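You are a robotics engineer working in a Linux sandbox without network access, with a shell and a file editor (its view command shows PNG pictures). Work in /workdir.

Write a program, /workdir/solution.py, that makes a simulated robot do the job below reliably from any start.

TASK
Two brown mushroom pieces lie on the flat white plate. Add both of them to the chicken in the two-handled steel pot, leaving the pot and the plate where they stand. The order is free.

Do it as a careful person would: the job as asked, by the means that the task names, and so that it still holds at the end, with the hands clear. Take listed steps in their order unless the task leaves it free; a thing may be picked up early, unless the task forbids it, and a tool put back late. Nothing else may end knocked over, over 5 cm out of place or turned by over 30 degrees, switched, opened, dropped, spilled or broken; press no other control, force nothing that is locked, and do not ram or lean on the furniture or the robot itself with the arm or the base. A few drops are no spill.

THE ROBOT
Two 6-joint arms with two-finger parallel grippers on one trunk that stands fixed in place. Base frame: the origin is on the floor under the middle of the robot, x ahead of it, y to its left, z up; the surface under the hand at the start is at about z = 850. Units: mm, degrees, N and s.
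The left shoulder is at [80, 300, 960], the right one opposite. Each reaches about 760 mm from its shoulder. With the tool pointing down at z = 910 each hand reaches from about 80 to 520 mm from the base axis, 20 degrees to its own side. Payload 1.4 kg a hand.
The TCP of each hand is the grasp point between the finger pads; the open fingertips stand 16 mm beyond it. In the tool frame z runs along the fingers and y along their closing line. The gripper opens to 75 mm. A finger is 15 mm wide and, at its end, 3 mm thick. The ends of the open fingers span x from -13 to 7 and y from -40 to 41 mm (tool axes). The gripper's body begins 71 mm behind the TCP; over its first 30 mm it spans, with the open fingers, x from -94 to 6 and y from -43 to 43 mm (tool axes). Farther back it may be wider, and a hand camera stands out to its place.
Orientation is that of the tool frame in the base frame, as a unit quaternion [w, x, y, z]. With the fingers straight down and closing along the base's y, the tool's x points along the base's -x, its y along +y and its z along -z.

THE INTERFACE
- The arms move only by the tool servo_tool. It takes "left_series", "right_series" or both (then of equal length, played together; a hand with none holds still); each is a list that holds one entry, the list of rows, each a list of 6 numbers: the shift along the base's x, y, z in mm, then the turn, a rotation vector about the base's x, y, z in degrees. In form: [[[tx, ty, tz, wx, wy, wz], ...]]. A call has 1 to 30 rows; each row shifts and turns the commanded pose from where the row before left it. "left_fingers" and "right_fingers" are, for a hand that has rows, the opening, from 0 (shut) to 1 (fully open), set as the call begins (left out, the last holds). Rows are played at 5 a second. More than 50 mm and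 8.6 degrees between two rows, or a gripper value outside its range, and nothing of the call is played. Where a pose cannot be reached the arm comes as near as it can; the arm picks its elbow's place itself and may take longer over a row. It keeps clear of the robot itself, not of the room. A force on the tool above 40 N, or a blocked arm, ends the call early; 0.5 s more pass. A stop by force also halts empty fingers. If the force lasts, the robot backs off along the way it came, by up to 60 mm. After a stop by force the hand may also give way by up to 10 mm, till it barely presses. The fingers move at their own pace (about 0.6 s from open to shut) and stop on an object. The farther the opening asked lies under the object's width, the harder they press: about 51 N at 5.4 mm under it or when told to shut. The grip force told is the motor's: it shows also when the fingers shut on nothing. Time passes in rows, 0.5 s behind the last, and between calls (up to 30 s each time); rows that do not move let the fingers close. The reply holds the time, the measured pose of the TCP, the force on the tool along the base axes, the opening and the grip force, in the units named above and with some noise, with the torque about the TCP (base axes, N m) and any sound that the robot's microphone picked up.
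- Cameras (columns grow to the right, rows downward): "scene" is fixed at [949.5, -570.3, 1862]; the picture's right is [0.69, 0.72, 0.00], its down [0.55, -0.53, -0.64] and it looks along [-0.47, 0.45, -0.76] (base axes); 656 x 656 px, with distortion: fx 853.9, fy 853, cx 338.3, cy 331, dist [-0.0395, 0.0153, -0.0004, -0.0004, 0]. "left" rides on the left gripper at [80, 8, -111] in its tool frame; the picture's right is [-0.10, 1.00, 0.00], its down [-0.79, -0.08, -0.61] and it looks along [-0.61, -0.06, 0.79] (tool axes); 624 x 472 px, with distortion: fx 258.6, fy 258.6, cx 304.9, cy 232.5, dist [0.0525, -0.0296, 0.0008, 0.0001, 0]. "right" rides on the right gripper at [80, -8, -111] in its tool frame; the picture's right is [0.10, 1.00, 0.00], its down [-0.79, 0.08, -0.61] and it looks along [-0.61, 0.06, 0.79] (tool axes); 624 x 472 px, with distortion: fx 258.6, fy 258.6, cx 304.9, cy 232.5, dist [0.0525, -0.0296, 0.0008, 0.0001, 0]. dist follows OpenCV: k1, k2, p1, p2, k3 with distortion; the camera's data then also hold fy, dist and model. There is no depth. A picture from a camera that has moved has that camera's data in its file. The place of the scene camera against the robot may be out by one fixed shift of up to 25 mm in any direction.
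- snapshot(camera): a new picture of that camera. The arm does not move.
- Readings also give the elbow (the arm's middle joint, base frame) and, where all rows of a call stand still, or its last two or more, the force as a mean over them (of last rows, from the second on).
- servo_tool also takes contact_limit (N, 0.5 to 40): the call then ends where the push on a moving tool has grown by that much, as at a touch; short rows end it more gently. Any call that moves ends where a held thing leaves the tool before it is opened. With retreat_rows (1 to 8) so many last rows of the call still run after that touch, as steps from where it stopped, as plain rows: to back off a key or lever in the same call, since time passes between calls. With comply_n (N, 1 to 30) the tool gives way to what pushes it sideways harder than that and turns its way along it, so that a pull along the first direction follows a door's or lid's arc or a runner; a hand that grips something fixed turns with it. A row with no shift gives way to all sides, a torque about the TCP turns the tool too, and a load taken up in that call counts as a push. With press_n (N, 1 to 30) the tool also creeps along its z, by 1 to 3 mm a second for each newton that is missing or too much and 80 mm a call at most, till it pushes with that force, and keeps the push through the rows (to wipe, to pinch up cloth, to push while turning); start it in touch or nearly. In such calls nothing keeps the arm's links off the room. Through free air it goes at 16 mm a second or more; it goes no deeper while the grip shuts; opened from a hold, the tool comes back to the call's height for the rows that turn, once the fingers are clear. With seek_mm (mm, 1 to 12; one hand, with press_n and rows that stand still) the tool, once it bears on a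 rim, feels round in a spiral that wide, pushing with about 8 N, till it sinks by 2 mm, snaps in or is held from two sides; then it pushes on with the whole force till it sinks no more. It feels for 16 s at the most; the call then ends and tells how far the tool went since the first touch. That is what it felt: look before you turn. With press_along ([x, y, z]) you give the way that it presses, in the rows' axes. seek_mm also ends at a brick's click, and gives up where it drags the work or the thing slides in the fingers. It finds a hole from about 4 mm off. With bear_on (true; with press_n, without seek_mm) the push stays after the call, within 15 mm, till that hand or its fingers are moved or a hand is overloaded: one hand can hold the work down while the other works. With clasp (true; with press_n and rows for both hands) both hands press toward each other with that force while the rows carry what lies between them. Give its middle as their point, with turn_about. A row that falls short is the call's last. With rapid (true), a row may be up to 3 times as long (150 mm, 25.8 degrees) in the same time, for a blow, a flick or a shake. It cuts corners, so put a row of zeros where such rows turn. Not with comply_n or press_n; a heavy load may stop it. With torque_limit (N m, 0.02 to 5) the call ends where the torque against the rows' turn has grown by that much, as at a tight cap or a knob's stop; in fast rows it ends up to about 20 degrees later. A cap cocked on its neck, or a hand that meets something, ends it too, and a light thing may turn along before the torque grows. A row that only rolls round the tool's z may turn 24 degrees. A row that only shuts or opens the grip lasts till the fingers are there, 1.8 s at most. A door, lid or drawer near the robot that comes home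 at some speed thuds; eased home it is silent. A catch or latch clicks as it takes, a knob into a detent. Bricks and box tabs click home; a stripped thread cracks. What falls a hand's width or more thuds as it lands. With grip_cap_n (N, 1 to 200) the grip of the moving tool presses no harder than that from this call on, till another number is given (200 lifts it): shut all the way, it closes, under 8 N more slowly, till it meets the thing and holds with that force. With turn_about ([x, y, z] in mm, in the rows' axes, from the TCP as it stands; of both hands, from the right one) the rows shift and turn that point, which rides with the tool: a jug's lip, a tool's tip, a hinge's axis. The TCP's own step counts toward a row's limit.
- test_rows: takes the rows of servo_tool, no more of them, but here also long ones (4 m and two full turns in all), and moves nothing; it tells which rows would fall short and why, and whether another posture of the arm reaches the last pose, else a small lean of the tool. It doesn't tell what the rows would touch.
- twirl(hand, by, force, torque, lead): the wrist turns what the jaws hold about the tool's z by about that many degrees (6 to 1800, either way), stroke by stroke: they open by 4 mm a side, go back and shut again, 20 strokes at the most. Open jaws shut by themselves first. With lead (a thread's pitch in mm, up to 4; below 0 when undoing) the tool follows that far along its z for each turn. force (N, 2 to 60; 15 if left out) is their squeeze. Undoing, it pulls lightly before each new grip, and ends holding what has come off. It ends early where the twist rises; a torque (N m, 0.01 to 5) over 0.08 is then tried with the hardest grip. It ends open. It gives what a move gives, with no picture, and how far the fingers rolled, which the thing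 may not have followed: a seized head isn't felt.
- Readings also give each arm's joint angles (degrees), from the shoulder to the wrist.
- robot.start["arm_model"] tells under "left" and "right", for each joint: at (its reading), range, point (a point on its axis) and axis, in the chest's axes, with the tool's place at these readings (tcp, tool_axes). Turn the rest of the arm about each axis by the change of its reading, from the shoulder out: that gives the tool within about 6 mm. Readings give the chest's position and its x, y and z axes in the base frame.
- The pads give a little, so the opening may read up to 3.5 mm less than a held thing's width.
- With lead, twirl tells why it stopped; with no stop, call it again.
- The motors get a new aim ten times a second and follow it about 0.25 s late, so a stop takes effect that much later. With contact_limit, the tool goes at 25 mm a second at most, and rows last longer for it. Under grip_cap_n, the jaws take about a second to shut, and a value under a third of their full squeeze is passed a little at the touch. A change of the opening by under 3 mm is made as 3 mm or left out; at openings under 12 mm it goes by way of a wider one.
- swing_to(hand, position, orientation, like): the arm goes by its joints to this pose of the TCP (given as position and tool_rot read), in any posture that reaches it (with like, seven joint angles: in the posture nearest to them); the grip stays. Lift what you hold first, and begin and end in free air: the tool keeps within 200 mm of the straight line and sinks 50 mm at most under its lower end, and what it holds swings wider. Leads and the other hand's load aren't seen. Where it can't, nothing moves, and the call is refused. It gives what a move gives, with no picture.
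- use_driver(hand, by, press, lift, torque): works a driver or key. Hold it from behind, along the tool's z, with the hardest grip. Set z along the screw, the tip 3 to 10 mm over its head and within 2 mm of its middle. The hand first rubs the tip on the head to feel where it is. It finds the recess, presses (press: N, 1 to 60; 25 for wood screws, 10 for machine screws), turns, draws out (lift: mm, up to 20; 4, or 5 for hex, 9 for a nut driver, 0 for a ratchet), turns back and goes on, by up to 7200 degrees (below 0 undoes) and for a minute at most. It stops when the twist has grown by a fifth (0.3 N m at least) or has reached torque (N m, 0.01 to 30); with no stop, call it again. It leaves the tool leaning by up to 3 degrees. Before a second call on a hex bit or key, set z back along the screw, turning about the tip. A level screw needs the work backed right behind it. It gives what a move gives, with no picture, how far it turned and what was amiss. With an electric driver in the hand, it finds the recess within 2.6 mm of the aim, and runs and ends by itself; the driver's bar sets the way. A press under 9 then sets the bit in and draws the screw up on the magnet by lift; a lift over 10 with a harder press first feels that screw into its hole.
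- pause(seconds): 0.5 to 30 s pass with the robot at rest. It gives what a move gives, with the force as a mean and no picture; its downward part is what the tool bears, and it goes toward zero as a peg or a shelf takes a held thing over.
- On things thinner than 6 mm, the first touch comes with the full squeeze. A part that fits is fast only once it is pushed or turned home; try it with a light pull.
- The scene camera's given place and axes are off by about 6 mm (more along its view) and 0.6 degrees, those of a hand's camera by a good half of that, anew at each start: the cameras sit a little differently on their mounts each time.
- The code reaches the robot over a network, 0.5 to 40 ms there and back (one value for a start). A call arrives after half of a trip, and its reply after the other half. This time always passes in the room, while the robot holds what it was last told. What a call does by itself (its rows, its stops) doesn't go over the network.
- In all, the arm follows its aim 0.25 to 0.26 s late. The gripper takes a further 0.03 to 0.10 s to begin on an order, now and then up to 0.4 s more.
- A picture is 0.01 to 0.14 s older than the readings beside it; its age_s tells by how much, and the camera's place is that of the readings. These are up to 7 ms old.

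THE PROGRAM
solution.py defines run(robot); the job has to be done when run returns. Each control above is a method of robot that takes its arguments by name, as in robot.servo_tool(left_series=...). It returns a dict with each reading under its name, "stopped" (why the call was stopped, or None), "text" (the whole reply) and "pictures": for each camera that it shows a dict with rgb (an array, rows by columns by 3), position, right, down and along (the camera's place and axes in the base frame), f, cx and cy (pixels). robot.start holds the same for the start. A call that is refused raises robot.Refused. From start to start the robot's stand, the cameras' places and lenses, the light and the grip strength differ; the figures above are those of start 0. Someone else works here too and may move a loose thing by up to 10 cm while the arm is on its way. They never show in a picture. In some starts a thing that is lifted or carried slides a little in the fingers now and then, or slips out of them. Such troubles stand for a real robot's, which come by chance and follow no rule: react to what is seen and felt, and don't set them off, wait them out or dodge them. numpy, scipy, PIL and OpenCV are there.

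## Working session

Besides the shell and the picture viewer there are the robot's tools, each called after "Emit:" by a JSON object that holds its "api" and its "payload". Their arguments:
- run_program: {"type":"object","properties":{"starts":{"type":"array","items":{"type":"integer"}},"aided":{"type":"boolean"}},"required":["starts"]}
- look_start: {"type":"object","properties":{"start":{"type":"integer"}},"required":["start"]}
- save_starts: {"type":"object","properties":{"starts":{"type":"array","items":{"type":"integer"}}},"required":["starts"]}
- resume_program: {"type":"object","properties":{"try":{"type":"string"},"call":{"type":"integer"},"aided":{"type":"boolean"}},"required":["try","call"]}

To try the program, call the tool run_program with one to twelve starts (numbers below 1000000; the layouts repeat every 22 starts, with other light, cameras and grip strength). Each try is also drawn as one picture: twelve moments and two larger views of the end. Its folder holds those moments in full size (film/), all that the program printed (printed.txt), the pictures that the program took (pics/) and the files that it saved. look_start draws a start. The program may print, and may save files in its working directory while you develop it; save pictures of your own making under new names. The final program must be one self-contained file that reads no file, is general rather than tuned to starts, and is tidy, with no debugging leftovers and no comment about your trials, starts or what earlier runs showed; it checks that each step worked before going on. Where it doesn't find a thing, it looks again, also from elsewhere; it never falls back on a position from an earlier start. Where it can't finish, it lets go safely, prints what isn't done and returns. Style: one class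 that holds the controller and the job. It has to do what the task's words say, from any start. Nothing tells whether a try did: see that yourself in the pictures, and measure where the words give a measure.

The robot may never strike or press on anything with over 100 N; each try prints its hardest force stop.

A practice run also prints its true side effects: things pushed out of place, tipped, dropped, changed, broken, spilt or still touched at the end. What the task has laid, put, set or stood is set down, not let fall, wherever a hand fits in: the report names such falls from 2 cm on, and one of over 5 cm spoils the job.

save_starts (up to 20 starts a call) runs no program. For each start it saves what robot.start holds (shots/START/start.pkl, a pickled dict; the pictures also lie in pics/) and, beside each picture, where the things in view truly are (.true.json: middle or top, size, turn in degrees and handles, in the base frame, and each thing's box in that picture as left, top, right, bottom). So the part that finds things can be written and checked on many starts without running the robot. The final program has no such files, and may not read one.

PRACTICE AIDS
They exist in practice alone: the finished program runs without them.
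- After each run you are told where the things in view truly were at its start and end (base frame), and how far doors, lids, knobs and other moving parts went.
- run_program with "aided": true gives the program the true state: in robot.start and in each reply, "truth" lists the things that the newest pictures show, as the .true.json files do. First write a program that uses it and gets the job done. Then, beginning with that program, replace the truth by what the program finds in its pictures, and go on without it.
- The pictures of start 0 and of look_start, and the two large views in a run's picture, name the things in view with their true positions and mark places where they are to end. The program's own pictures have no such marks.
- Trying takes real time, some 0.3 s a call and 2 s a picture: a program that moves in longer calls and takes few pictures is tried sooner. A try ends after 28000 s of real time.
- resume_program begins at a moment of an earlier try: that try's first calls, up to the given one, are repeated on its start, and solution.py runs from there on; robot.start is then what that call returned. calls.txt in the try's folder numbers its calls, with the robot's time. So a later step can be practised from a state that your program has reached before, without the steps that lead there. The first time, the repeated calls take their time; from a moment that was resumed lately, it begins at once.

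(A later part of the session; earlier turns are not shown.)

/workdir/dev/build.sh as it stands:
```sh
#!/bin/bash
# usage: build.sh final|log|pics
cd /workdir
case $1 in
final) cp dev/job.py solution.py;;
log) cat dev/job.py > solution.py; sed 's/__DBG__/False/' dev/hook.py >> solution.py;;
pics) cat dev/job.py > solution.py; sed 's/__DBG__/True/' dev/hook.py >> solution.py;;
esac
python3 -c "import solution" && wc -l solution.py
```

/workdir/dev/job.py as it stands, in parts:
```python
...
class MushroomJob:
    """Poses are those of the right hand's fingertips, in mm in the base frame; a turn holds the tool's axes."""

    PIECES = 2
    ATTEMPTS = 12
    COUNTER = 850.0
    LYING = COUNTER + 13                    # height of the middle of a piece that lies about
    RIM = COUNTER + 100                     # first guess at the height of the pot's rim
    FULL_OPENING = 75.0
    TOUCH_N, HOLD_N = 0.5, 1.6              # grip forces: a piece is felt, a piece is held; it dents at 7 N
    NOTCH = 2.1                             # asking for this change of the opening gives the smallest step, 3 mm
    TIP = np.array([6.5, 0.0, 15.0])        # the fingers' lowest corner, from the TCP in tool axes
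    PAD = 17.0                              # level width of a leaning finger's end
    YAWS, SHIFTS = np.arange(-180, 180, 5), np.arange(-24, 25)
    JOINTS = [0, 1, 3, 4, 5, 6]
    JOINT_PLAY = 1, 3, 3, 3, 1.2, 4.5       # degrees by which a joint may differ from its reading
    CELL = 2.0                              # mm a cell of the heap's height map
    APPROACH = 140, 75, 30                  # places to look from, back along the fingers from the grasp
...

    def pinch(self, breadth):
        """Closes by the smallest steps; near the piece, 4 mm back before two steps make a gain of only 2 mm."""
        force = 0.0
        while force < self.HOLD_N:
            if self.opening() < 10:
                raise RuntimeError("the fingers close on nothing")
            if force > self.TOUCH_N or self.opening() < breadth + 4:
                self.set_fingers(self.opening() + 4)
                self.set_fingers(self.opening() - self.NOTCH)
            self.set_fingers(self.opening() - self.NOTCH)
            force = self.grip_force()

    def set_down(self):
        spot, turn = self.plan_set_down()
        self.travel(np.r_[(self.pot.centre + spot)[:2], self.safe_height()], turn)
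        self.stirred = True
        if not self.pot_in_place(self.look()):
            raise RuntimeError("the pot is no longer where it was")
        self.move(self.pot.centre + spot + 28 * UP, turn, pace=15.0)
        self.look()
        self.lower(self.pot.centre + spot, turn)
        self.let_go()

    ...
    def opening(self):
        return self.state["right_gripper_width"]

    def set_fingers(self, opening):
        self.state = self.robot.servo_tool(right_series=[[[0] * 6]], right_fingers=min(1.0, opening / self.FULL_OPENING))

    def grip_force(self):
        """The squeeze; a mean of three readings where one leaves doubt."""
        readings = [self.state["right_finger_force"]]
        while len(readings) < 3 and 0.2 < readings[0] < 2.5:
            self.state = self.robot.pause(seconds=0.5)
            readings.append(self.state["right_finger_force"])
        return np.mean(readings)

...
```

View /workdir/runs/022_start27/film.png

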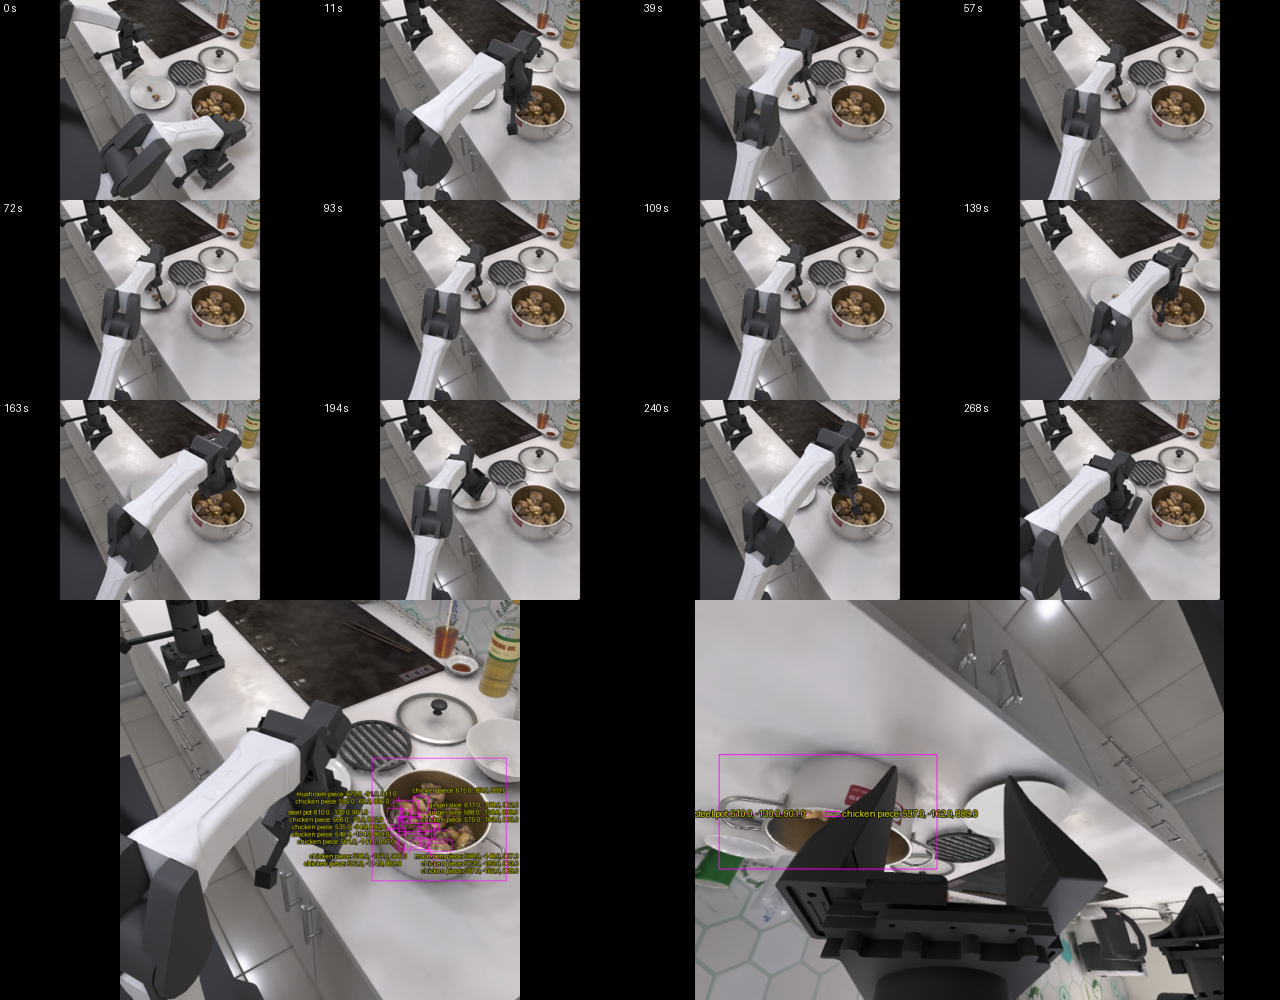

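```bash
cd /workdir && cat > /tmp/fg.py <<'E'
import re,glob,numpy as np,collections
T=collections.defaultdict(list)
for f in sorted(glob.glob('runs/02[0-2]_*/log.txt')):
    w=None;fo=0;seq=[]
    for l in open(f):
        m=re.search(r'fingers ([\d.]+) -> ([\d.]+) ([\d.]+)',l)
        if m:
            a,n,g=map(float,m.groups())
            if w is not None and fo<0.5 and g<0.5 and 1.2<abs(a-w)<4.2 and w>12: T[round(abs(a-w),1)].append(abs(n-w))
            w,fo=n,g; seq.append(f'{n}/{g}')
        m=re.search(r' w ([\d.]+) ([\d.]+)',l)
        if m: w,fo=map(float,m.groups())
        if l.startswith('PINCH') and '/020' not in f: print(f[5:16],l.split()[2],' '.join(seq[-8:]))
for k in sorted(T):
    v=np.array(T[k]); print(k,len(v),'left out',(v<1).sum(),'step',np.round(np.percentile(v[v>=1],[0,50,100]),1) if (v>=1).any() else '')
E
python3 /tmp/fg.py; grep -n "NOTCH\|2\.1" dev/job_v1.py dev/job_v2.py | head -20
```

```text
021_start10 11.7 33.8/0.0 30.7/0.1 27.6/0.1 24.8/0.0 21.7/0.0 18.6/0.3 15.8/0.5 13.6/5.2
021_start10 30.7 34.1/0.0 31.0/0.0 35.0/0.0 31.9/0.1 29.1/1.0 33.2/0.1 30.1/0.1 27.9/3.6
021_start12 12.4 27.1/0.5 24.1/0.1 21.1/0.0 18.1/0.1 15.2/0.3 19.2/0.0 16.2/0.1 13.9/4.1
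021_start12 30.2 36.2/0.0 33.2/0.4 37.3/0.3 34.3/0.1 31.4/0.7 35.3/0.0 32.4/0.4 29.8/2.3
021_start15 10.9 33.1/0.2 30.2/0.1 27.2/0.1 24.2/0.1 21.2/0.0 18.2/0.0 15.3/0.4 13.3/5.5
021_start15 28.6 35.0/0.0 32.0/0.0 36.0/0.1 33.0/0.1 30.2/1.1 34.2/0.2 31.2/0.0 28.9/3.7
021_start17 12.7 27.8/0.0 24.7/0.1 21.8/0.1 18.7/0.1 15.9/0.0 19.8/0.1 16.9/0.2 14.3/2.4
021_start17 29.7 43.9/0.1 40.8/0.1 37.7/0.0 34.8/0.0 32.0/1.0 35.9/0.1 33.0/0.0 30.4/2.2
021_start8/ 11.5 35.0/0.1 32.0/0.1 28.9/0.0 25.8/0.0 22.8/0.1 20.1/0.1 17.0/0.0 14.3/2.3
021_start8/ 29.6 42.8/0.0 40.1/0.1 37.1/0.1 34.0/0.0 30.9/0.2 35.0/0.0 32.0/0.1 29.6/3.4
021_start9/ 12.3 34.6/0.1 31.5/0.1 28.3/0.1 25.5/0.1 22.4/0.0 19.6/0.0 16.4/0.0 14.3/4.3
021_start9/ 30.8 36.0/0.0 32.9/0.0 36.8/0.1 33.9/0.1 31.1/1.4 35.0/0.1 32.2/0.1 29.7/3.9
022_start21 30.6 35.0/0.1 32.0/0.0 36.0/0.1 33.0/0.1 30.3/1.5 34.2/0.1 31.3/0.5 28.2/5.2
022_start21 11.4 25.8/0.1 23.0/0.0 19.9/0.1 16.8/0.0 14.1/1.0 18.0/0.1 15.1/0.1 12.9/5.0
022_start22 12.3 34.9/0.0 31.7/0.1 28.8/0.1 25.9/0.6 22.7/0.2 19.8/0.1 17.0/0.0 14.4/3.5
022_start22 31.2 44.5/0.0 41.6/0.0 38.4/0.0 35.5/0.1 32.6/0.0 36.5/0.0 33.6/0.1 30.7/1.8
022_start23 10.1 33.4/0.1 30.4/0.0 27.4/0.0 24.4/0.1 21.4/0.0 18.4/0.0 15.4/0.4 13.8/6.5
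022_start23 28.8 50.8/0.1 47.8/0.0 44.9/0.1 41.9/0.0 38.9/0.1 35.9/0.0 32.9/0.0 30.1/2.1
022_start24 9.9 33.5/0.1 30.2/0.4 27.4/0.0 24.5/0.1 21.2/0.0 18.4/0.1 15.5/0.4 13.3/4.6
022_start24 29.8 43.6/0.1 40.7/0.0 37.4/0.2 34.6/0.1 31.7/0.2 35.6/0.0 32.8/0.4 30.2/2.1
022_start25 11.4 33.8/0.0 30.8/0.1 27.8/0.0 24.6/0.1 21.6/0.2 18.6/0.1 15.7/0.1 13.5/4.8
022_start25 29.8 35.9/0.0 32.9/0.0 37.0/0.0 34.0/0.0 31.1/0.9 35.1/0.1 32.1/0.0 29.7/3.1
022_start26 11.3 26.5/0.1 23.5/0.0 20.7/0.1 17.7/0.1 14.6/0.1 18.7/0.1 15.6/0.1 13.3/3.3
022_start26 29.0 34.7/0.1 32.0/0.0 35.7/0.1 32.6/0.1 29.9/1.7 34.0/0.1 30.9/0.0 28.6/4.5
022_start27 11.9 27.0/0.1 24.2/0.0 21.1/0.1 18.1/0.3 15.2/0.7 19.2/0.1 16.2/0.1 14.1/4.1
022_start27 29.8 44.6/0.1 41.6/0.1 38.6/0.1 35.5/0.0 32.5/0.1 36.5/0.1 33.4/0.1 30.9/1.4
022_start28 13.3 20.0/0.1 16.8/0.0 20.9/0.0 18.0/0.0 15.1/1.0 19.1/0.1 15.9/0.0 13.9/3.8
022_start28 30.7 36.8/0.1 33.6/0.0 37.7/0.2 34.5/0.1 31.6/0.5 35.7/0.0 32.8/0.0 30.2/2.2
022_start29 29.9 43.4/0.1 40.6/0.0 37.5/0.1 34.4/0.0 31.6/0.6 35.6/0.1 32.5/0.0 29.8/1.9
022_start29 11.6 18.6/0.3 15.5/0.0 19.5/0.0 16.4/0.1 13.9/1.7 17.7/0.0 14.9/0.1 12.7/5.7
022_start30 12.0 28.0/0.0 24.9/0.1 21.8/0.0 18.8/0.2 15.7/0.0 19.9/0.0 16.8/0.0 14.0/1.8
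022_start30 28.2 34.4/0.1 31.4/0.1 35.6/0.0 32.5/0.1 29.7/0.6 33.6/0.1 30.8/0.3 28.6/4.0
1.2 3 left out 3 step 
1.3 3 left out 3 step 
1.4 3 left out 3 step 
1.6 3 left out 3 step 
1.8 3 left out 3 step 
1.9 1 left out 0 step [2.8 2.8 2.8]
2.0 3 left out 0 step [3.1 3.1 3.2]
2.1 479 left out 78 step [2.7 3.  3.5]
2.2 2 left out 0 step [3.  3.1 3.1]
2.3 2 left out 0 step [2.8 2.9 2.9]
2.5 2 left out 0 step [3.  3.1 3.1]
2.7 1 left out 0 step [2.8 2.8 2.8]
3.1 2 left out 0 step [2.9 2.9 3. ]
3.8 1 left out 0 step [4.1 4.1 4.1]
4.0 153 left out 0 step [3.6 4.  4.2]
dev/job_v2.py:53:    NOTCH = 2.1                             # asking for this change of the opening gives the smallest step, 3 mm
dev/job_v2.py:203:                self.set_fingers(self.opening() - self.NOTCH)
dev/job_v2.py:204:            self.set_fingers(self.opening() - self.NOTCH)
dev/job_v2.py:414:        self.set_fingers(self.opening() - self.NOTCH)
```

```bash
cd /workdir && python3 - <<'E'
p='dev/job.py'; s=open(p).read()
old=s[s.index('    def pinch(self, breadth):'):s.index('    def set_down(self):')]
new='''    def pinch(self, breadth):
        """Closes by the smallest steps; near the piece, 4.5 mm back before two steps make a gain of only 1.5 mm."""
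        force = 0.0
        for _ in range(30):
            if force > self.TOUCH_N or self.opening() < breadth + 7:
                self.set_fingers(self.opening() + 4.5)
                self.set_fingers(self.opening() - self.NOTCH)
            self.set_fingers(self.opening() - self.NOTCH)
            force = self.grip_force()
            if force > self.HOLD_N:
                return
            if self.opening() < 10:
                break
        raise RuntimeError("the fingers close on nothing")

'''
s=s.replace(old,new)
s=s.replace('NOTCH = 2.1 ','NOTCH = 2.5 ').replace('TOUCH_N, HOLD_N = 0.5, 1.6 ','TOUCH_N, HOLD_N = 0.5, 2.0 ')
s=s.replace('0.2 < readings[0] < 2.5:','0.2 < readings[0] < self.HOLD_N + 0.8:')
open(p,'w').write(s)
E
diff dev/job_v3.py dev/job.py; dev/build.sh log
```

```text
54,55c54,55
<     TOUCH_N, HOLD_N = 0.5, 1.6              # grip forces: a piece is felt, a piece is held; it dents at 7 N
<     NOTCH = 2.1                             # asking for this change of the opening gives the smallest step, 3 mm
---
>     TOUCH_N, HOLD_N = 0.5, 2.0              # grip forces: a piece is felt, a piece is held; it dents at 7 N
>     NOTCH = 2.5                             # asking for this change of the opening gives the smallest step, 3 mm
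208c208
<         """Closes by the smallest steps; near the piece, 4 mm back before two steps make a gain of only 2 mm."""
---
>         """Closes by the smallest steps; near the piece, 4.5 mm back before two steps make a gain of only 1.5 mm."""
210,214c210,212
<         while force < self.HOLD_N:
<             if self.opening() < 10:
<                 raise RuntimeError("the fingers close on nothing")
<             if force > self.TOUCH_N or self.opening() < breadth + 4:
<                 self.set_fingers(self.opening() + 4)
---
>         for _ in range(30):
>             if force > self.TOUCH_N or self.opening() < breadth + 7:
>                 self.set_fingers(self.opening() + 4.5)
217a216,220
>             if force > self.HOLD_N:
>                 return
>             if self.opening() < 10:
>                 break
>         raise RuntimeError("the fingers close on nothing")
427c430
<         while len(readings) < 3 and 0.2 < readings[0] < 2.5:
---
>         while len(readings) < 3 and 0.2 < readings[0] < self.HOLD_N + 0.8:
713c716
<         return rim is not None and np.median(np.abs(self.rim_gaps(self.pot, rim)[1])) < 5.0
---
>         return rim is not None and np.median(np.abs(self.rim_gaps(self.pot, rim)[1])) < 10.0
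921 solution.py
```

Emit:
{"api": "run_program", "payload": {"starts": [27,23,31,32,33,34,35,36]}}

```text
start 27: the program ran to its end; ended at 214 s after 151 calls; force stops 0; side effects: none; picture: runs/023_start27/film.png
truly, at the start (base frame, mm): mushroom piece middle [471.0, 149.0, 863.0], turned -90.0 degrees; mushroom piece middle [468.0, 90.0, 862.0], turned -90.0 degrees; side plate middle [470.0, 120.0, 860.0], turned -90.0 degrees; chicken piece middle [597.0, -161.0, 890.0], turned -140.0 degrees; chicken piece middle [535.0, -94.0, 892.0], turned -123.0 degrees; chicken piece middle [549.0, -104.0, 869.0], turned -114.0 degrees; ginger slice middle [588.0, -128.0, 889.0], turned -93.0 degrees; chicken piece middle [639.0, -200.0, 892.0], turned -156.0 degrees; chicken piece middle [575.0, -104.0, 896.0], turned -60.0 degrees; ginger slice middle [611.0, -138.0, 903.0], turned -1.0 degrees; steel pot middle [610.0, -130.0, 901.0], turned -90.0 degrees; chicken piece middle [566.0, -76.0, 892.0], turned -133.0 degrees; chicken piece middle [640.0, -155.0, 880.0], turned -133.0 degrees; chicken piece middle [625.0, -120.0, 897.0], turned -18.0 degrees; chicken piece middle [669.0, -177.0, 879.0], turned -75.0 degrees; chicken piece middle [595.0, -68.0, 896.0], turned -69.0 degrees
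truly, at the end (base frame, mm): mushroom piece middle [602.0, -162.0, 914.0], turned -158.0 degrees; mushroom piece middle [582.0, -92.0, 911.0], turned -50.0 degrees; chicken piece middle [538.0, -167.0, 907.0], turned -95.0 degrees; chicken piece middle [535.0, -94.0, 892.0], turned -123.0 degrees; chicken piece middle [561.0, -141.0, 897.0], turned -84.0 degrees; chicken piece middle [549.0, -104.0, 869.0], turned -114.0 degrees; chicken piece middle [566.0, -76.0, 892.0], turned -132.0 degrees; chicken piece middle [575.0, -104.0, 896.0], turned -60.0 degrees; chicken piece middle [573.0, -193.0, 904.0], turned -151.0 degrees; ginger slice middle [588.0, -128.0, 888.0], turned -94.0 degrees; chicken piece middle [595.0, -68.0, 896.0], turned -69.0 degrees; chicken piece middle [597.0, -161.0, 890.0], turned -140.0 degrees; chicken piece middle [592.0, -114.0, 869.0], turned -128.0 degrees; ginger slice middle [611.0, -138.0, 903.0], turned -1.0 degrees; steel pot middle [610.0, -130.0, 901.0], turned -90.0 degrees; chicken piece middle [615.0, -83.0, 910.0], turned -97.0 degrees
truly, parts that move: right ring key slides from 0 (shut) to 2 (open) mm: -0 at the start, -0 to -0 on the way, -0 at the end; hob plus key slides from 0 (shut) to 2 (open) mm: -0 at the start, -0 to -0 on the way, -0 at the end; left food cupboard door turns from 0 (shut) to 108 (open) degrees: 0 at the start, 0 to 0 on the way, 0 at the end
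Both mushroom pieces are in the pot.

start 23: the program ran to its end; ended at 208 s after 147 calls; force stops 0; side effects: none; picture: runs/023_start23/film.png
truly, at the start (base frame, mm): mushroom piece middle [471.0, 99.0, 863.0], turned -90.0 degrees; mushroom piece middle [468.0, 40.0, 862.0], turned -90.0 degrees; side plate middle [470.0, 70.0, 860.0], turned -90.0 degrees; steel pot middle [610.0, -180.0, 901.0], turned -90.0 degrees; chicken piece middle [639.0, -250.0, 892.0], turned -156.0 degrees; chicken piece middle [625.0, -170.0, 897.0], turned -18.0 degrees; chicken piece middle [595.0, -118.0, 896.0], turned -69.0 degrees; chicken piece middle [615.0, -133.0, 910.0], turned -97.0 degrees; chicken piece middle [669.0, -227.0, 879.0], turned -75.0 degrees; chicken piece middle [673.0, -207.0, 866.0], turned 64.0 degrees; right ring key middle [662.0, 430.0, 856.0], slid to -0.0 (shut 0.0, open 2.0); chicken piece middle [667.0, -182.0, 895.0], turned -37.0 degrees; chicken piece middle [636.0, -121.0, 874.0], turned 156.0 degrees; chicken piece middle [650.0, -132.0, 910.0], turned -112.0 degrees; chicken piece middle [672.0, -158.0, 873.0], turned 112.0 degrees; trivet middle [675.0, 100.0, 859.0], turned -90.0 degrees
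truly, at the end (base frame, mm): mushroom piece middle [586.0, -145.0, 911.0], turned -176.0 degrees; mushroom piece middle [603.0, -212.0, 916.0], turned -84.0 degrees; chicken piece middle [538.0, -217.0, 906.0], turned -95.0 degrees; chicken piece middle [535.0, -144.0, 892.0], turned -124.0 degrees; chicken piece middle [561.0, -191.0, 897.0], turned -84.0 degrees; chicken piece middle [549.0, -154.0, 869.0], turned -114.0 degrees; chicken piece middle [565.0, -125.0, 892.0], turned -135.0 degrees; chicken piece middle [573.0, -243.0, 904.0], turned -151.0 degrees; chicken piece middle [575.0, -153.0, 895.0], turned -61.0 degrees; ginger slice middle [591.0, -185.0, 879.0], turned -92.0 degrees; chicken piece middle [597.0, -212.0, 890.0], turned -140.0 degrees; chicken piece middle [594.0, -119.0, 896.0], turned -68.0 degrees; ginger slice middle [611.0, -188.0, 903.0], turned -1.0 degrees; chicken piece middle [592.0, -164.0, 869.0], turned -128.0 degrees; steel pot middle [610.0, -180.0, 901.0], turned -90.0 degrees; chicken piece middle [615.0, -133.0, 909.0], turned -97.0 degrees
truly, parts that move: right ring key slides from 0 (shut) to 2 (open) mm: -0 at the start, -0 to -0 on the way, -0 at the end; hob plus key slides from 0 (shut) to 2 (open) mm: -0 at the start, -0 to -0 on the way, -0 at the end
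Both mushroom pieces are in the pot.

start 31: the program ran to its end; ended at 244 s after 172 calls; force stops 0; side effects: none; picture: runs/023_start31/film.png
truly, at the start (base frame, mm): mushroom piece middle [421.0, 149.0, 863.0], turned -90.0 degrees; mushroom piece middle [418.0, 90.0, 862.0], turned -90.0 degrees; chicken piece middle [488.0, -167.0, 908.0], turned -98.0 degrees; chicken piece middle [523.0, -193.0, 904.0], turned -151.0 degrees; side plate middle [420.0, 120.0, 860.0], turned -90.0 degrees; chicken piece middle [511.0, -141.0, 897.0], turned -84.0 degrees; chicken piece middle [547.0, -161.0, 890.0], turned -140.0 degrees; chicken piece middle [589.0, -200.0, 892.0], turned -156.0 degrees; chicken piece middle [499.0, -104.0, 869.0], turned -114.0 degrees; ginger slice middle [538.0, -128.0, 889.0], turned -93.0 degrees; chicken piece middle [485.0, -94.0, 892.0], turned -123.0 degrees; ginger slice middle [561.0, -138.0, 903.0], turned -1.0 degrees; chicken piece middle [542.0, -114.0, 869.0], turned -128.0 degrees; steel pot middle [560.0, -130.0, 901.0], turned -90.0 degrees; chicken piece middle [574.0, -140.0, 869.0], turned 51.0 degrees; chicken piece middle [525.0, -104.0, 896.0], turned -60.0 degrees
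truly, at the end (base frame, mm): mushroom piece middle [550.0, -162.0, 914.0], turned -166.0 degrees; mushroom piece middle [520.0, -91.0, 911.0], turned 1.0 degrees; chicken piece middle [484.0, -95.0, 892.0], turned -127.0 degrees; chicken piece middle [488.0, -167.0, 906.0], turned -95.0 degrees; chicken piece middle [511.0, -141.0, 897.0], turned -83.0 degrees; chicken piece middle [513.0, -76.0, 891.0], turned -133.0 degrees; chicken piece middle [498.0, -104.0, 869.0], turned -113.0 degrees; chicken piece middle [524.0, -103.0, 895.0], turned -62.0 degrees; chicken piece middle [523.0, -193.0, 903.0], turned -151.0 degrees; ginger slice middle [538.0, -129.0, 886.0], turned -93.0 degrees; chicken piece middle [544.0, -68.0, 896.0], turned -68.0 degrees; chicken piece middle [536.0, -70.0, 869.0], turned -162.0 degrees; chicken piece middle [547.0, -162.0, 890.0], turned -140.0 degrees; ginger slice middle [560.0, -138.0, 903.0], turned 0.0 degrees; chicken piece middle [542.0, -114.0, 869.0], turned -128.0 degrees; chicken piece middle [566.0, -83.0, 908.0], turned -96.0 degrees
Both mushroom pieces are in the pot.

start 32: the program ran to its end; ended at 226 s after 166 calls; force stops 0; side effects: none; picture: runs/023_start32/film.png
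truly, at the start (base frame, mm): mushroom piece middle [471.0, 99.0, 863.0], turned -90.0 degrees; mushroom piece middle [468.0, 40.0, 862.0], turned -90.0 degrees; chicken piece middle [538.0, -217.0, 908.0], turned -98.0 degrees; chicken piece middle [551.0, -202.0, 866.0], turned -69.0 degrees; chicken piece middle [573.0, -243.0, 904.0], turned -151.0 degrees; chicken piece middle [584.0, -241.0, 865.0], turned -24.0 degrees; chicken piece middle [561.0, -191.0, 897.0], turned -84.0 degrees; chicken piece middle [535.0, -144.0, 892.0], turned -123.0 degrees; chicken piece middle [549.0, -154.0, 869.0], turned -114.0 degrees; chicken piece middle [597.0, -211.0, 890.0], turned -140.0 degrees; ginger slice middle [588.0, -178.0, 889.0], turned -93.0 degrees; chicken piece middle [575.0, -154.0, 896.0], turned -60.0 degrees; chicken piece middle [592.0, -164.0, 869.0], turned -128.0 degrees; ginger slice middle [611.0, -188.0, 903.0], turned -1.0 degrees; chicken piece middle [566.0, -126.0, 892.0], turned -133.0 degrees; chicken piece middle [634.0, -241.0, 866.0], turned 20.0 degrees
truly, at the end (base frame, mm): mushroom piece middle [586.0, -145.0, 914.0], turned -135.0 degrees; mushroom piece middle [608.0, -215.0, 915.0], turned -82.0 degrees; chicken piece middle [535.0, -144.0, 892.0], turned -123.0 degrees; chicken piece middle [538.0, -217.0, 907.0], turned -95.0 degrees; chicken piece middle [549.0, -154.0, 869.0], turned -114.0 degrees; chicken piece middle [561.0, -191.0, 897.0], turned -84.0 degrees; chicken piece middle [566.0, -126.0, 892.0], turned -133.0 degrees; chicken piece middle [551.0, -202.0, 866.0], turned -69.0 degrees; chicken piece middle [575.0, -154.0, 896.0], turned -60.0 degrees; chicken piece middle [573.0, -243.0, 904.0], turned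 -151.0 degrees; ginger slice middle [588.0, -178.0, 889.0], turned -94.0 degrees; chicken piece middle [595.0, -118.0, 896.0], turned -69.0 degrees; chicken piece middle [586.0, -120.0, 869.0], turned -162.0 degrees; chicken piece middle [592.0, -164.0, 869.0], turned -128.0 degrees; chicken piece middle [597.0, -211.0, 890.0], turned -140.0 degrees; ginger slice middle [611.0, -188.0, 903.0], turned -1.0 degrees
Both mushroom pieces are in the pot.

start 33: the program ran to its end; ended at 205 s after 143 calls; force stops 0; side effects: none; picture: runs/023_start33/film.png
truly, at the start (base frame, mm): mushroom piece middle [471.0, 149.0, 863.0], turned -90.0 degrees; mushroom piece middle [468.0, 90.0, 862.0], turned -90.0 degrees; side plate middle [470.0, 120.0, 860.0], turned -90.0 degrees; chicken piece middle [535.0, -94.0, 892.0], turned -123.0 degrees; chicken piece middle [549.0, -104.0, 869.0], turned -114.0 degrees; chicken piece middle [639.0, -200.0, 892.0], turned -156.0 degrees; chicken piece middle [575.0, -104.0, 896.0], turned -60.0 degrees; steel pot middle [610.0, -130.0, 901.0], turned -90.0 degrees; chicken piece middle [566.0, -76.0, 892.0], turned -133.0 degrees; chicken piece middle [640.0, -155.0, 880.0], turned -133.0 degrees; chicken piece middle [625.0, -120.0, 897.0], turned -18.0 degrees; chicken piece middle [669.0, -177.0, 879.0], turned -75.0 degrees; chicken piece middle [595.0, -68.0, 896.0], turned -69.0 degrees; chicken piece middle [615.0, -83.0, 910.0], turned -97.0 degrees; chicken piece middle [673.0, -157.0, 866.0], turned 64.0 degrees; trivet middle [675.0, 150.0, 859.0], turned -90.0 degrees
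truly, at the end (base frame, mm): mushroom piece middle [574.0, -91.0, 911.0], turned -149.0 degrees; mushroom piece middle [604.0, -160.0, 915.0], turned -84.0 degrees; chicken piece middle [538.0, -167.0, 906.0], turned -95.0 degrees; chicken piece middle [535.0, -94.0, 892.0], turned -124.0 degrees; chicken piece middle [561.0, -141.0, 897.0], turned -84.0 degrees; chicken piece middle [549.0, -104.0, 869.0], turned -114.0 degrees; chicken piece middle [566.0, -76.0, 892.0], turned -132.0 degrees; chicken piece middle [575.0, -104.0, 896.0], turned -60.0 degrees; chicken piece middle [573.0, -193.0, 904.0], turned -151.0 degrees; ginger slice middle [588.0, -128.0, 888.0], turned -94.0 degrees; chicken piece middle [595.0, -68.0, 896.0], turned -68.0 degrees; chicken piece middle [597.0, -162.0, 890.0], turned -140.0 degrees; chicken piece middle [592.0, -114.0, 869.0], turned -128.0 degrees; ginger slice middle [611.0, -138.0, 903.0], turned -1.0 degrees; steel pot middle [610.0, -130.0, 901.0], turned -90.0 degrees; chicken piece middle [615.0, -83.0, 910.0], turned -97.0 degrees
truly, parts that move: right ring key slides from 0 (shut) to 2 (open) mm: -0 at the start, -0 to -0 on the way, -0 at the end; hob plus key slides from 0 (shut) to 2 (open) mm: -0 at the start, -0 to -0 on the way, -0 at the end; left food cupboard door turns from 0 (shut) to 108 (open) degrees: 0 at the start, 0 to 0 on the way, 0 at the end
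Setback: the arm was stopped: stopped in row 1 (right hand): the held thing left the tool; the commanded pose is now the measured one
Both mushroom pieces are in the pot.

start 34: the program ran to its end; ended at 217 s after 155 calls; force stops 0; side effects: none; picture: runs/023_start34/film.png
truly, at the start (base frame, mm): mushroom piece middle [421.0, 149.0, 863.0], turned -90.0 degrees; mushroom piece middle [418.0, 90.0, 862.0], turned -90.0 degrees; chicken piece middle [488.0, -167.0, 908.0], turned -98.0 degrees; chicken piece middle [523.0, -193.0, 904.0], turned -151.0 degrees; chicken piece middle [534.0, -191.0, 865.0], turned -24.0 degrees; chicken piece middle [501.0, -152.0, 866.0], turned -69.0 degrees; side plate middle [420.0, 120.0, 860.0], turned -90.0 degrees; chicken piece middle [511.0, -141.0, 897.0], turned -84.0 degrees; chicken piece middle [547.0, -161.0, 890.0], turned -140.0 degrees; chicken piece middle [589.0, -200.0, 892.0], turned -156.0 degrees; chicken piece middle [499.0, -104.0, 869.0], turned -114.0 degrees; chicken piece middle [485.0, -94.0, 892.0], turned -123.0 degrees; ginger slice middle [538.0, -128.0, 889.0], turned -93.0 degrees; ginger slice middle [561.0, -138.0, 903.0], turned -1.0 degrees; chicken piece middle [542.0, -114.0, 869.0], turned -128.0 degrees; steel pot middle [560.0, -130.0, 901.0], turned -90.0 degrees
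truly, at the end (base frame, mm): mushroom piece middle [533.0, -96.0, 913.0], turned -152.0 degrees; mushroom piece middle [540.0, -138.0, 908.0], turned -93.0 degrees; chicken piece middle [485.0, -94.0, 892.0], turned -123.0 degrees; chicken piece middle [488.0, -167.0, 907.0], turned -95.0 degrees; chicken piece middle [511.0, -141.0, 897.0], turned -84.0 degrees; chicken piece middle [499.0, -104.0, 869.0], turned -114.0 degrees; chicken piece middle [516.0, -76.0, 892.0], turned -133.0 degrees; chicken piece middle [525.0, -104.0, 896.0], turned -60.0 degrees; chicken piece middle [523.0, -193.0, 904.0], turned -151.0 degrees; chicken piece middle [545.0, -68.0, 896.0], turned -68.0 degrees; chicken piece middle [536.0, -70.0, 869.0], turned -162.0 degrees; chicken piece middle [547.0, -161.0, 890.0], turned -140.0 degrees; chicken piece middle [542.0, -114.0, 869.0], turned -128.0 degrees; ginger slice middle [562.0, -138.0, 903.0], turned -4.0 degrees; chicken piece middle [565.0, -83.0, 910.0], turned -97.0 degrees; steel pot middle [560.0, -130.0, 901.0], turned -90.0 degrees
Both mushroom pieces are in the pot.

start 35: the program ran to its end; ended at 213 s after 155 calls; force stops 0; side effects: none; picture: runs/023_start35/film.png
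truly, at the start (base frame, mm): mushroom piece middle [471.0, 99.0, 863.0], turned -90.0 degrees; mushroom piece middle [468.0, 40.0, 862.0], turned -90.0 degrees; chicken piece middle [573.0, -243.0, 904.0], turned -151.0 degrees; chicken piece middle [535.0, -144.0, 892.0], turned -123.0 degrees; chicken piece middle [597.0, -211.0, 890.0], turned -140.0 degrees; chicken piece middle [575.0, -154.0, 896.0], turned -60.0 degrees; side plate middle [470.0, 70.0, 860.0], turned -90.0 degrees; ginger slice middle [611.0, -188.0, 903.0], turned -1.0 degrees; chicken piece middle [566.0, -126.0, 892.0], turned -133.0 degrees; steel pot middle [610.0, -180.0, 901.0], turned -90.0 degrees; chicken piece middle [639.0, -250.0, 892.0], turned -156.0 degrees; chicken piece middle [624.0, -190.0, 869.0], turned 51.0 degrees; chicken piece middle [640.0, -205.0, 880.0], turned -133.0 degrees; chicken piece middle [625.0, -170.0, 897.0], turned -18.0 degrees; chicken piece middle [595.0, -118.0, 896.0], turned -69.0 degrees; chicken piece middle [615.0, -133.0, 910.0], turned -97.0 degrees
truly, at the end (base frame, mm): mushroom piece middle [577.0, -142.0, 912.0], turned -125.0 degrees; mushroom piece middle [604.0, -212.0, 915.0], turned -84.0 degrees; chicken piece middle [535.0, -144.0, 892.0], turned -123.0 degrees; chicken piece middle [538.0, -217.0, 906.0], turned -95.0 degrees; chicken piece middle [549.0, -154.0, 869.0], turned -114.0 degrees; chicken piece middle [561.0, -191.0, 897.0], turned -84.0 degrees; chicken piece middle [566.0, -126.0, 892.0], turned -133.0 degrees; chicken piece middle [575.0, -154.0, 896.0], turned -60.0 degrees; chicken piece middle [573.0, -243.0, 904.0], turned -151.0 degrees; ginger slice middle [588.0, -178.0, 888.0], turned -94.0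 degrees; chicken piece middle [595.0, -118.0, 896.0], turned -69.0 degrees; chicken piece middle [597.0, -212.0, 890.0], turned -140.0 degrees; ginger slice middle [611.0, -188.0, 903.0], turned -1.0 degrees; chicken piece middle [615.0, -133.0, 910.0], turned -97.0 degrees; steel pot middle [610.0, -180.0, 901.0], turned -90.0 degrees; side plate middle [470.0, 70.0, 860.0], turned -90.0 degrees
Both mushroom pieces are in the pot.

start 36: the program ran to its end; ended at 239 s after 160 calls; force stops 0; side effects: none; picture: runs/023_start36/film.png
truly, at the start (base frame, mm): mushroom piece middle [471.0, 149.0, 863.0], turned -90.0 degrees; mushroom piece middle [468.0, 90.0, 862.0], turned -90.0 degrees; side plate middle [470.0, 120.0, 860.0], turned -90.0 degrees; chicken piece middle [561.0, -141.0, 897.0], turned -84.0 degrees; chicken piece middle [597.0, -161.0, 890.0], turned -140.0 degrees; ginger slice middle [588.0, -128.0, 889.0], turned -93.0 degrees; chicken piece middle [639.0, -200.0, 892.0], turned -156.0 degrees; chicken piece middle [575.0, -104.0, 896.0], turned -60.0 degrees; ginger slice middle [611.0, -138.0, 903.0], turned -1.0 degrees; chicken piece middle [592.0, -114.0, 869.0], turned -128.0 degrees; steel pot middle [610.0, -130.0, 901.0], turned -90.0 degrees; chicken piece middle [566.0, -76.0, 892.0], turned -133.0 degrees; chicken piece middle [640.0, -155.0, 880.0], turned -133.0 degrees; chicken piece middle [625.0, -120.0, 897.0], turned -18.0 degrees; chicken piece middle [669.0, -177.0, 879.0], turned -75.0 degrees; chicken piece middle [595.0, -68.0, 896.0], turned -69.0 degrees
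truly, at the end (base frame, mm): mushroom piece middle [600.0, -159.0, 914.0], turned -157.0 degrees; mushroom piece middle [585.0, -87.0, 912.0], turned -54.0 degrees; chicken piece middle [538.0, -167.0, 906.0], turned -95.0 degrees; chicken piece middle [534.0, -94.0, 892.0], turned -126.0 degrees; chicken piece middle [561.0, -141.0, 897.0], turned -84.0 degrees; chicken piece middle [548.0, -104.0, 869.0], turned -114.0 degrees; chicken piece middle [562.0, -72.0, 892.0], turned -131.0 degrees; chicken piece middle [575.0, -98.0, 895.0], turned -63.0 degrees; chicken piece middle [573.0, -193.0, 904.0], turned -151.0 degrees; ginger slice middle [590.0, -135.0, 879.0], turned -91.0 degrees; chicken piece middle [594.0, -68.0, 896.0], turned -66.0 degrees; chicken piece middle [597.0, -162.0, 890.0], turned -141.0 degrees; chicken piece middle [592.0, -113.0, 869.0], turned -128.0 degrees; ginger slice middle [611.0, -138.0, 902.0], turned -1.0 degrees; steel pot middle [610.0, -130.0, 901.0], turned -90.0 degrees; chicken piece middle [615.0, -83.0, 908.0], turned -97.0 degrees
truly, parts that move: right ring key slides from 0 (shut) to 2 (open) mm: -0 at the start, -0 to -0 on the way, -0 at the end
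Setback: the arm was stopped: stopped in row 6 (right hand): the held thing left the tool; the commanded pose is now the measured one
Both mushroom pieces are in the pot.
```

```bash
cd /workdir && for s in 27 23 31 32 33 34 35 36; do echo "== $s"; grep -E '^(PINCH|LOWERED|STOP|GROWTH)' runs/023_start$s/log.txt | cut -c1-130; done; for s in 33 36; do echo "=== $s"; grep -B12 -A14 '^STOP' runs/023_start$s/log.txt | cut -c1-170; done
```

```text
== 27
LOWERED open [ 1.2 -0.2  1.3] [ 0.4 -0.4  0.3] 50.6 0.2 early 0.0
PINCH breadth 28.7 risk 0.1 w 29.3 f 4.9 off [ 1.7 -0.7 -1.5]
LOWERED held [-0.1 -0.3  1.5] [7.3 2.8 0.4] 29.3 4.9 early 0.0
GROWTH 15.0
LOWERED open [-0.   0.5 -0.7] [-3.3 -4.   1.2] 33.1 0.0 early 0.0
PINCH breadth 11.6 risk 0.1 w 13.8 f 4.0 off [ 0.3  2.9 -0.8]
LOWERED held [ 0.1 -1.3  3.1] [5.7 2.  2. ] 13.8 3.4 early 2.9
GROWTH 16.5
== 23
LOWERED open [2.2 0.7 3. ] [-3.1 -1.9  0.6] 35.9 0.0 early 2.6
PINCH breadth 12.0 risk 0.4 w 12.9 f 4.5 off [0.9 1.  3. ]
LOWERED held [ 0.7  0.  -0.2] [6.7 1.3 1.3] 12.9 4.8 early 0.0
GROWTH 11.2
LOWERED open [-1.9 -0.9 -0.4] [-4.3 -3.1  0.3] 52.0 0.1 early 0.0
PINCH breadth 29.5 risk 0.3 w 29.9 f 2.8 off [ 1.2  1.9 -0.4]
LOWERED held [-0.1  0.1 -0.2] [-8.9 -0.6 -2.8] 29.9 3.1 early 0.0
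GROWTH 19.5
== 31
LOWERED open [0.1 0.8 1.9] [1.6 1.8 4.6] 35.0 0.0 early 0.0
PINCH breadth 12.4 risk 0.2 w 14.7 f 2.9 off [0.1 2.2 2.5]
LOWERED held [ 0.8 -0.2 -0.6] [0.2 0.6 2.1] 14.7 2.7 early 0.0
GROWTH 16.5
LOWERED open [ 1.3  0.2 -0.3] [0.5 0.9 3.5] 54.0 0.1 early 0.0
PINCH breadth 31.0 risk 0.2 w 29.6 f 2.5 off [ 2.7  1.1 -0.6]
LOWERED held [-13.7  -4.5  -2. ] [7.  1.6 3.3] 29.6 3.0 early 0.0
GROWTH 17.2
== 32
LOWERED open [0.9 1.3 1.7] [-1.1 -1.5  1.3] 33.1 0.0 early 0.0
PINCH breadth 12.2 risk 0.2 w 14.4 f 3.2 off [0.2 2.4 0.3]
LOWERED held [ 5.7 -3.3  1.9] [7.  2.4 0.6] 14.4 3.2 early 0.0
GROWTH 14.2
LOWERED open [-7.9 -4.   1.8] [-4.3 -4.5 -0.1] 51.5 0.1 early 0.0
PINCH breadth 30.4 risk 0.2 w 30.4 f 3.0 off [-4.3 -0.3  2.7]
LOWERED held [ 1.3 -0.9 -0.5] [8.4 3.1 2.5] 30.4 2.3 early 0.0
GROWTH 21.8
== 33
LOWERED open [3.8 1.9 2.5] [-4.9 -4.8  1.2] 31.9 0.4 early 2.6
PINCH breadth 7.5 risk 2.1 w 14.6 f 4.0 off [2.5 3.6 2.8]
STOP RuntimeError('the arm was stopped: stopped in row 1 (right hand): the held thing left the tool; the commanded pose is now the
LOWERED held [-0.4 -0.6 -1.8] [6.4 2.2 1.8] 14.4 4.0 early 0.0
GROWTH 11.2
LOWERED open [-0.3 -0.5 -2.6] [1.  1.5 3. ] 50.5 0.0 early 0.0
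PINCH breadth 28.7 risk 0.6 w 30.0 f 3.1 off [-0.5  1.1 -2.8]
LOWERED held [-0.9  0.5 -2.7] [8.1 1.8 2.4] 30.0 3.4 early 2.7
GROWTH 19.5
== 34
LOWERED open [-1.5 -2.4 -2.7] [-4.2 -5.1 -0.1] 34.2 0.0 early 0.0
PINCH breadth 11.5 risk 0.3 w 13.4 f 5.8 off [-0.6  0.4 -2.5]
LOWERED held [0.9 0.1 1. ] [1.1 0.3 1.1] 13.4 5.7 early 0.0
GROWTH 10.5
LOWERED open [-0.4 -0.3 -0.1] [-4.3 -5.1  0. ] 52.5 0.0 early 0.0
PINCH breadth 29.5 risk 0.3 w 28.8 f 3.9 off [2.2 2.2 0. ]
LOWERED held [-0.2 -0.6  0.1] [5.1 2.3 1. ] 28.5 4.1 early 0.0
GROWTH 16.5
== 35
LOWERED open [-0.4 -0.8  0.8] [-4.9 -5.   0. ] 33.6 0.1 early 0.0
PINCH breadth 12.0 risk 0.2 w 14.9 f 2.0 off [2.4 0.7 0.8]
LOWERED held [-1.1 -1.3 -2.4] [7.3 2.  1.2] 14.9 1.2 early 0.0
GROWTH 12.8
LOWERED open [ 0.5 -0.3 -1.1] [-5.7 -4.4 -0.3] 52.9 0.2 early 0.0
PINCH breadth 29.2 risk 0.1 w 29.2 f 4.2 off [ 2.3  2.  -1.5]
LOWERED held [-0.9 -0.1  0.4] [4.2 1.7 1. ] 29.2 4.4 early 0.0
GROWTH 19.5
== 36
LOWERED open [3.  3.4 4.5] [-6.  -5.7 -1. ] 33.5 0.1 early 2.5
PINCH breadth 10.9 risk 0.2 w 14.0 f 3.4 off [3.2 3.5 3.6]
STOP RuntimeError('the arm was stopped: stopped in row 6 (right hand): the held thing left the tool; the commanded pose is now the
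LOWERED held [2.7 3.4 1.1] [3.2 0.3 0.6] 14.0 3.0 early 0.0
GROWTH 16.5
LOWERED open [ 0.7  0.3 -0.6] [-8.  -6.  -1.7] 50.0 0.0 early 0.0
PINCH breadth 29.1 risk 0.1 w 29.8 f 3.5 off [ 0.7  1.1 -0.7]
LOWERED held [1.9 0.9 0.5] [6.6 3.  1.7] 29.8 3.3 early 0.0
GROWTH 18.0
=== 33
  t45.7 move [470.1 144.3 865.8] [75. 38. -0.] miss [2.6 1.2 3.7] [ 0.4 -0.4 -0. ] F [-2.9 -3.6  0.9] w 31.7 0.1
  t47.5 move [471.7 149.6 858.7] [75.2 38.5 -0.3] miss [2.  0.6 3.4] [ 0.2 -0.1 -0.1] F [ 1.5 -0.2  1.2] w 31.7 0.1
  t48.8 move [471.7 149.6 858.7] [75.1 38.7 -0.3] miss [2.  0.7 2.6] [ 0.1 -0.2  0. ] F [6.  3.4 4.4] w 31.9 0.5
  t50.4 move [477.7 151.7 867.3] [75.3 38.9 -0.5] miss [-2.2 -0.2 -6.1] [-0.2  0.2 -0. ] F [-4.9 -4.8  1.2] w 31.9 0.4
LOWERED open [3.8 1.9 2.5] [-4.9 -4.8  1.2] 31.9 0.4 early 2.6
  t51.6 fingers 29.4 -> 28.9 0.3 tip [475.2 152.  861.5]
  t55.0 fingers 26.4 -> 25.8 0.4 tip [474.8 152.3 861.6]
  t58.3 fingers 23.3 -> 23.0 0.0 tip [474.6 152.4 861.2]
  t59.5 fingers 20.5 -> 19.9 0.2 tip [475.1 152.4 861.2]
  t60.8 fingers 17.4 -> 16.9 0.0 tip [474.5 152.8 861.1]
  t62.0 fingers 14.4 -> 14.6 4.0 tip [474.2 153.2 861.4]
PINCH breadth 7.5 risk 2.1 w 14.6 f 4.0 off [2.5 3.6 2.8]
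STOP RuntimeError('the arm was stopped: stopped in row 1 (right hand): the held thing left the tool; the commanded pose is now the measured one') | stopped in row 1 (righ
  t65.7 move [ 474.1  153.  1005.6] [75. 39. -0.] miss [-2.7 -2.8 -8.2] [ 6.3 -5.2 -1.7] F [3.3 3.6 0.7] w 14.6 4.2
POT [ 613.8 -129.6  952.6] 95.6 unseen 0.4
SPOT [582.1 -91.4 911. ] [-31.8  38.2 -41.6] [45. 30.  0.] overhang 0.3 w 14.6
  t70.1 move [582.1 -91.4 990.6] [45. 30.  0.] miss [ 0.  -0.1  3. ] [ 2.6 -5.9 -0.1] F [-0.9 -0.3 -0.3] w 14.4 3.6
  look 11 err [6.6 1.4 3.1] [-0.7 -2.5  3.3] [ 0.2 -0.2  0.1 -1.4 -0.5 -3.6] [array([470.7,  91.5])]
  t72.6 move [581.9 -90.8 939.7] [45. 30.  0.] miss [-0.5 -0.9  1.7] [ 0.3 -0.4 -0.2] F [-7.7 -2.2  0. ] w 14.4 4.1
  look 12 err [ 7.4  0.6 -0.4] [-0.3 -2.3  3.6] [ 0.1  0.1 -0.1 -1.5 -0.6 -3.7] [array([471.2,  92.1])]
  t74.9 move [582.2 -90.9 919.9] [45. 30.  0.] miss [ 1.   0.2 -5. ] [-0.1  0.4  0.2] F [ 1.3  0.3 -0.2] w 14.4 4.0
  t76.3 move [582.2 -90.1 911.9] [45.  29.6  0.2] miss [-0.4 -0.6 -1.8] [-0.1  0.1 -0.1] F [6.4 2.2 1.8] w 14.4 4.0
LOWERED held [-0.4 -0.6 -1.8] [6.4 2.2 1.8] 14.4 4.0 early 0.0
  t77.5 fingers 18.4 -> 18.4 0.1 tip [581.9 -90.8 912. ]
  t78.3 fingers 22.4 -> 22.4 0.0 tip [582.1 -90.9 911.5]
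  t79.5 fingers 26.4 -> 26.4 0.0 tip [582.1 -91.2 911. ]
  t81.7 move [ 582.1  -91.2 1006.4] [45.  29.5  0.2] miss [ 0.2  0.1 -2.7] [ 3.  -7.6 -0.9] F [ 1.1 -0.1 -0.8] w 26.4 0.0
=== 36
  t60.0 fingers 17.0 -> 16.4 0.1 tip [478.6 150.2 865.4]
  t60.7 fingers 13.9 -> 14.0 3.4 tip [478.6 150.2 865.3]
PINCH breadth 10.9 risk 0.2 w 14.0 f 3.4 off [3.2 3.5 3.6]
  t62.9 move [478.6 150.2 915.3] [80.3 42.4 -0.4] miss [ 0.7 -0.4 -0.6] [ 0.1 -0.2 -0.1] F [2.2 1.6 0.9] w 14.0 3.7
POT [ 614.4 -131.7  953. ] 96.4 unseen 0.4
SPOT [584.  -96.5 912.3] [-30.3  35.1 -40.7] [20. 30.  0.] overhang 0.0 w 14.0
  t66.7 move [ 479.3  149.8 1006. ] [80.4 42.5 -0.6] miss [-2.5 -0.9 -3.9] [ 5.4 -4.4 -1.7] F [ 0.5 -1.   0.2] w 14.0 3.7
  t70.5 move [584.  -96.5 991. ] [20. 30.  0.] miss [-2.   1.4 -6.3] [ 1.2 -3.5  0.1] F [6.8 3.  2.6] w 14.0 3.3
  look 11 err [3.1 3.3 5.3] [ 0.4 -1.6 -0. ] [ 0.1 -0.8  0.6 -1.5  0.3  0.4] []
  t72.7 move [584.  -96.7 940.2] [20. 30.  0.] miss [ 0.8 -1.1  5.6] [-0.1 -0.9 -0.2] F [2.6 1.  1.9] w 14.0 3.0
  look 12 err [3.1 1.9 4.9] [ 0.4 -1.7 -0.2] [ 0.1 -0.7  0.7 -1.7  0.3  0.3] []
  t75.2 move [585.  -97.1 921.4] [20. 30.  0.] miss [ 0.6 -1.1  0.2] [-0.5  0.  -0.3] F [-0.8 -1.2 -0.1] w 14.0 3.0
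STOP RuntimeError('the arm was stopped: stopped in row 6 (right hand): the held thing left the tool; the commanded pose is now the measured one') | stopped in row 6 (righ
  t79.7 move [ 588.3  -96.  1004.6] [20.1 30.2 -0.4] miss [ -3.8  -1.3 -10.1] [ 2.1 -5.4 -0. ] F [-4.9 -1.3 -3.3] w 14.0 2.9
  look 13 err [4.1 1.2 5.6] [ 0.4 -1.7 -0.1] [ 0.1 -0.7  0.7 -1.8  0.2  0.1] []
  t82.2 move [ 510.7 -162.8 1046.8] [ 44.6  27.  -11.1] miss [2.9 3.9 1.6] [ 0.8 -0.   0. ] F [4.9 1.6 0.9] w 14.0 3.3
  look 14 err [4.1 3.9 4. ] [ 0.6 -2.   0.1] [ 0.1 -0.7  0.7 -1.8  0.2  0.1] [array([ 550.8, -117.9]), array([475.6,  90. ])]
  t84.9 move [ 543.8 -168.4 1046.8] [ 70.7  29.  -21.8] miss [-2.5 -2.1  4.8] [ 0.1 -0.   0.4] F [-0.3  1.4  0.8] w 14.0 3.0
  look 15 err [3.3 4.3 4.2] [ 0.8 -2.1  0. ] [ 0.1 -0.7  0.7 -1.8  0.3  0.2] [array([ 536.7, -125.7]), array([476.6,  89.7])]
  t87.5 move [ 553.3 -165.5 1046.8] [ 93.8  29.  -27.9] miss [ 1.6 -2.3 -2.7] [ 0.3  0.1 -0.4] F [6.  1.9 2.9] w 14.0 3.0
  look 16 err [3.4 2.1 4. ] [ 0.8 -2.  -0.2] [ 0.1 -0.7  0.7 -1.8  0.3  0.2] []
  t92.1 move [ 517.3 -150.4 1046.8] [16.9 29.  -0. ] miss [-0.   2.3 -1. ] [-1.3  0.2  0.5] F [-0.3  1.4 -0.6] w 14.0 3.4
  look 17 err [4.3 3.2 4.1] [ 0.4 -1.9  0.1] [ 0.1 -0.5  0.5 -1.7  0.3  0.2] [array([ 556.5, -118.3]), array([475.8,  90.6])]
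  t95.4 move [ 535.  -139.8 1046.8] [-26.9  29.   18.2] miss [-1.  -1.1  6.6] [-0.4 -0.6 -0.5] F [-1.6 -1.  -0.9] w 14.0 3.0
  look 18 err [4.9 1.2 5. ] [ 0.2 -1.7  0.1] [ 0.1 -0.5  0.4 -1.6  0.3  0.2] [array([ 551.2, -132.3])]
  t98.4 move [ 501.9 -134.1 1046.8] [ 5.5 29.   4.8] miss [ 2.1 -1.5 -5.1] [ 0.7  0.8 -0.4] F [5.2 0.9 2.4] w 14.0 3.3
  look 19 err [5.2 0.7 5.1] [ 0.4 -1.8 -0.3] [ 0.1 -0.5  0.4 -1.6  0.3  0.2] [array([475.7,  90.8]), array([ 563.2, -123.1])]
```

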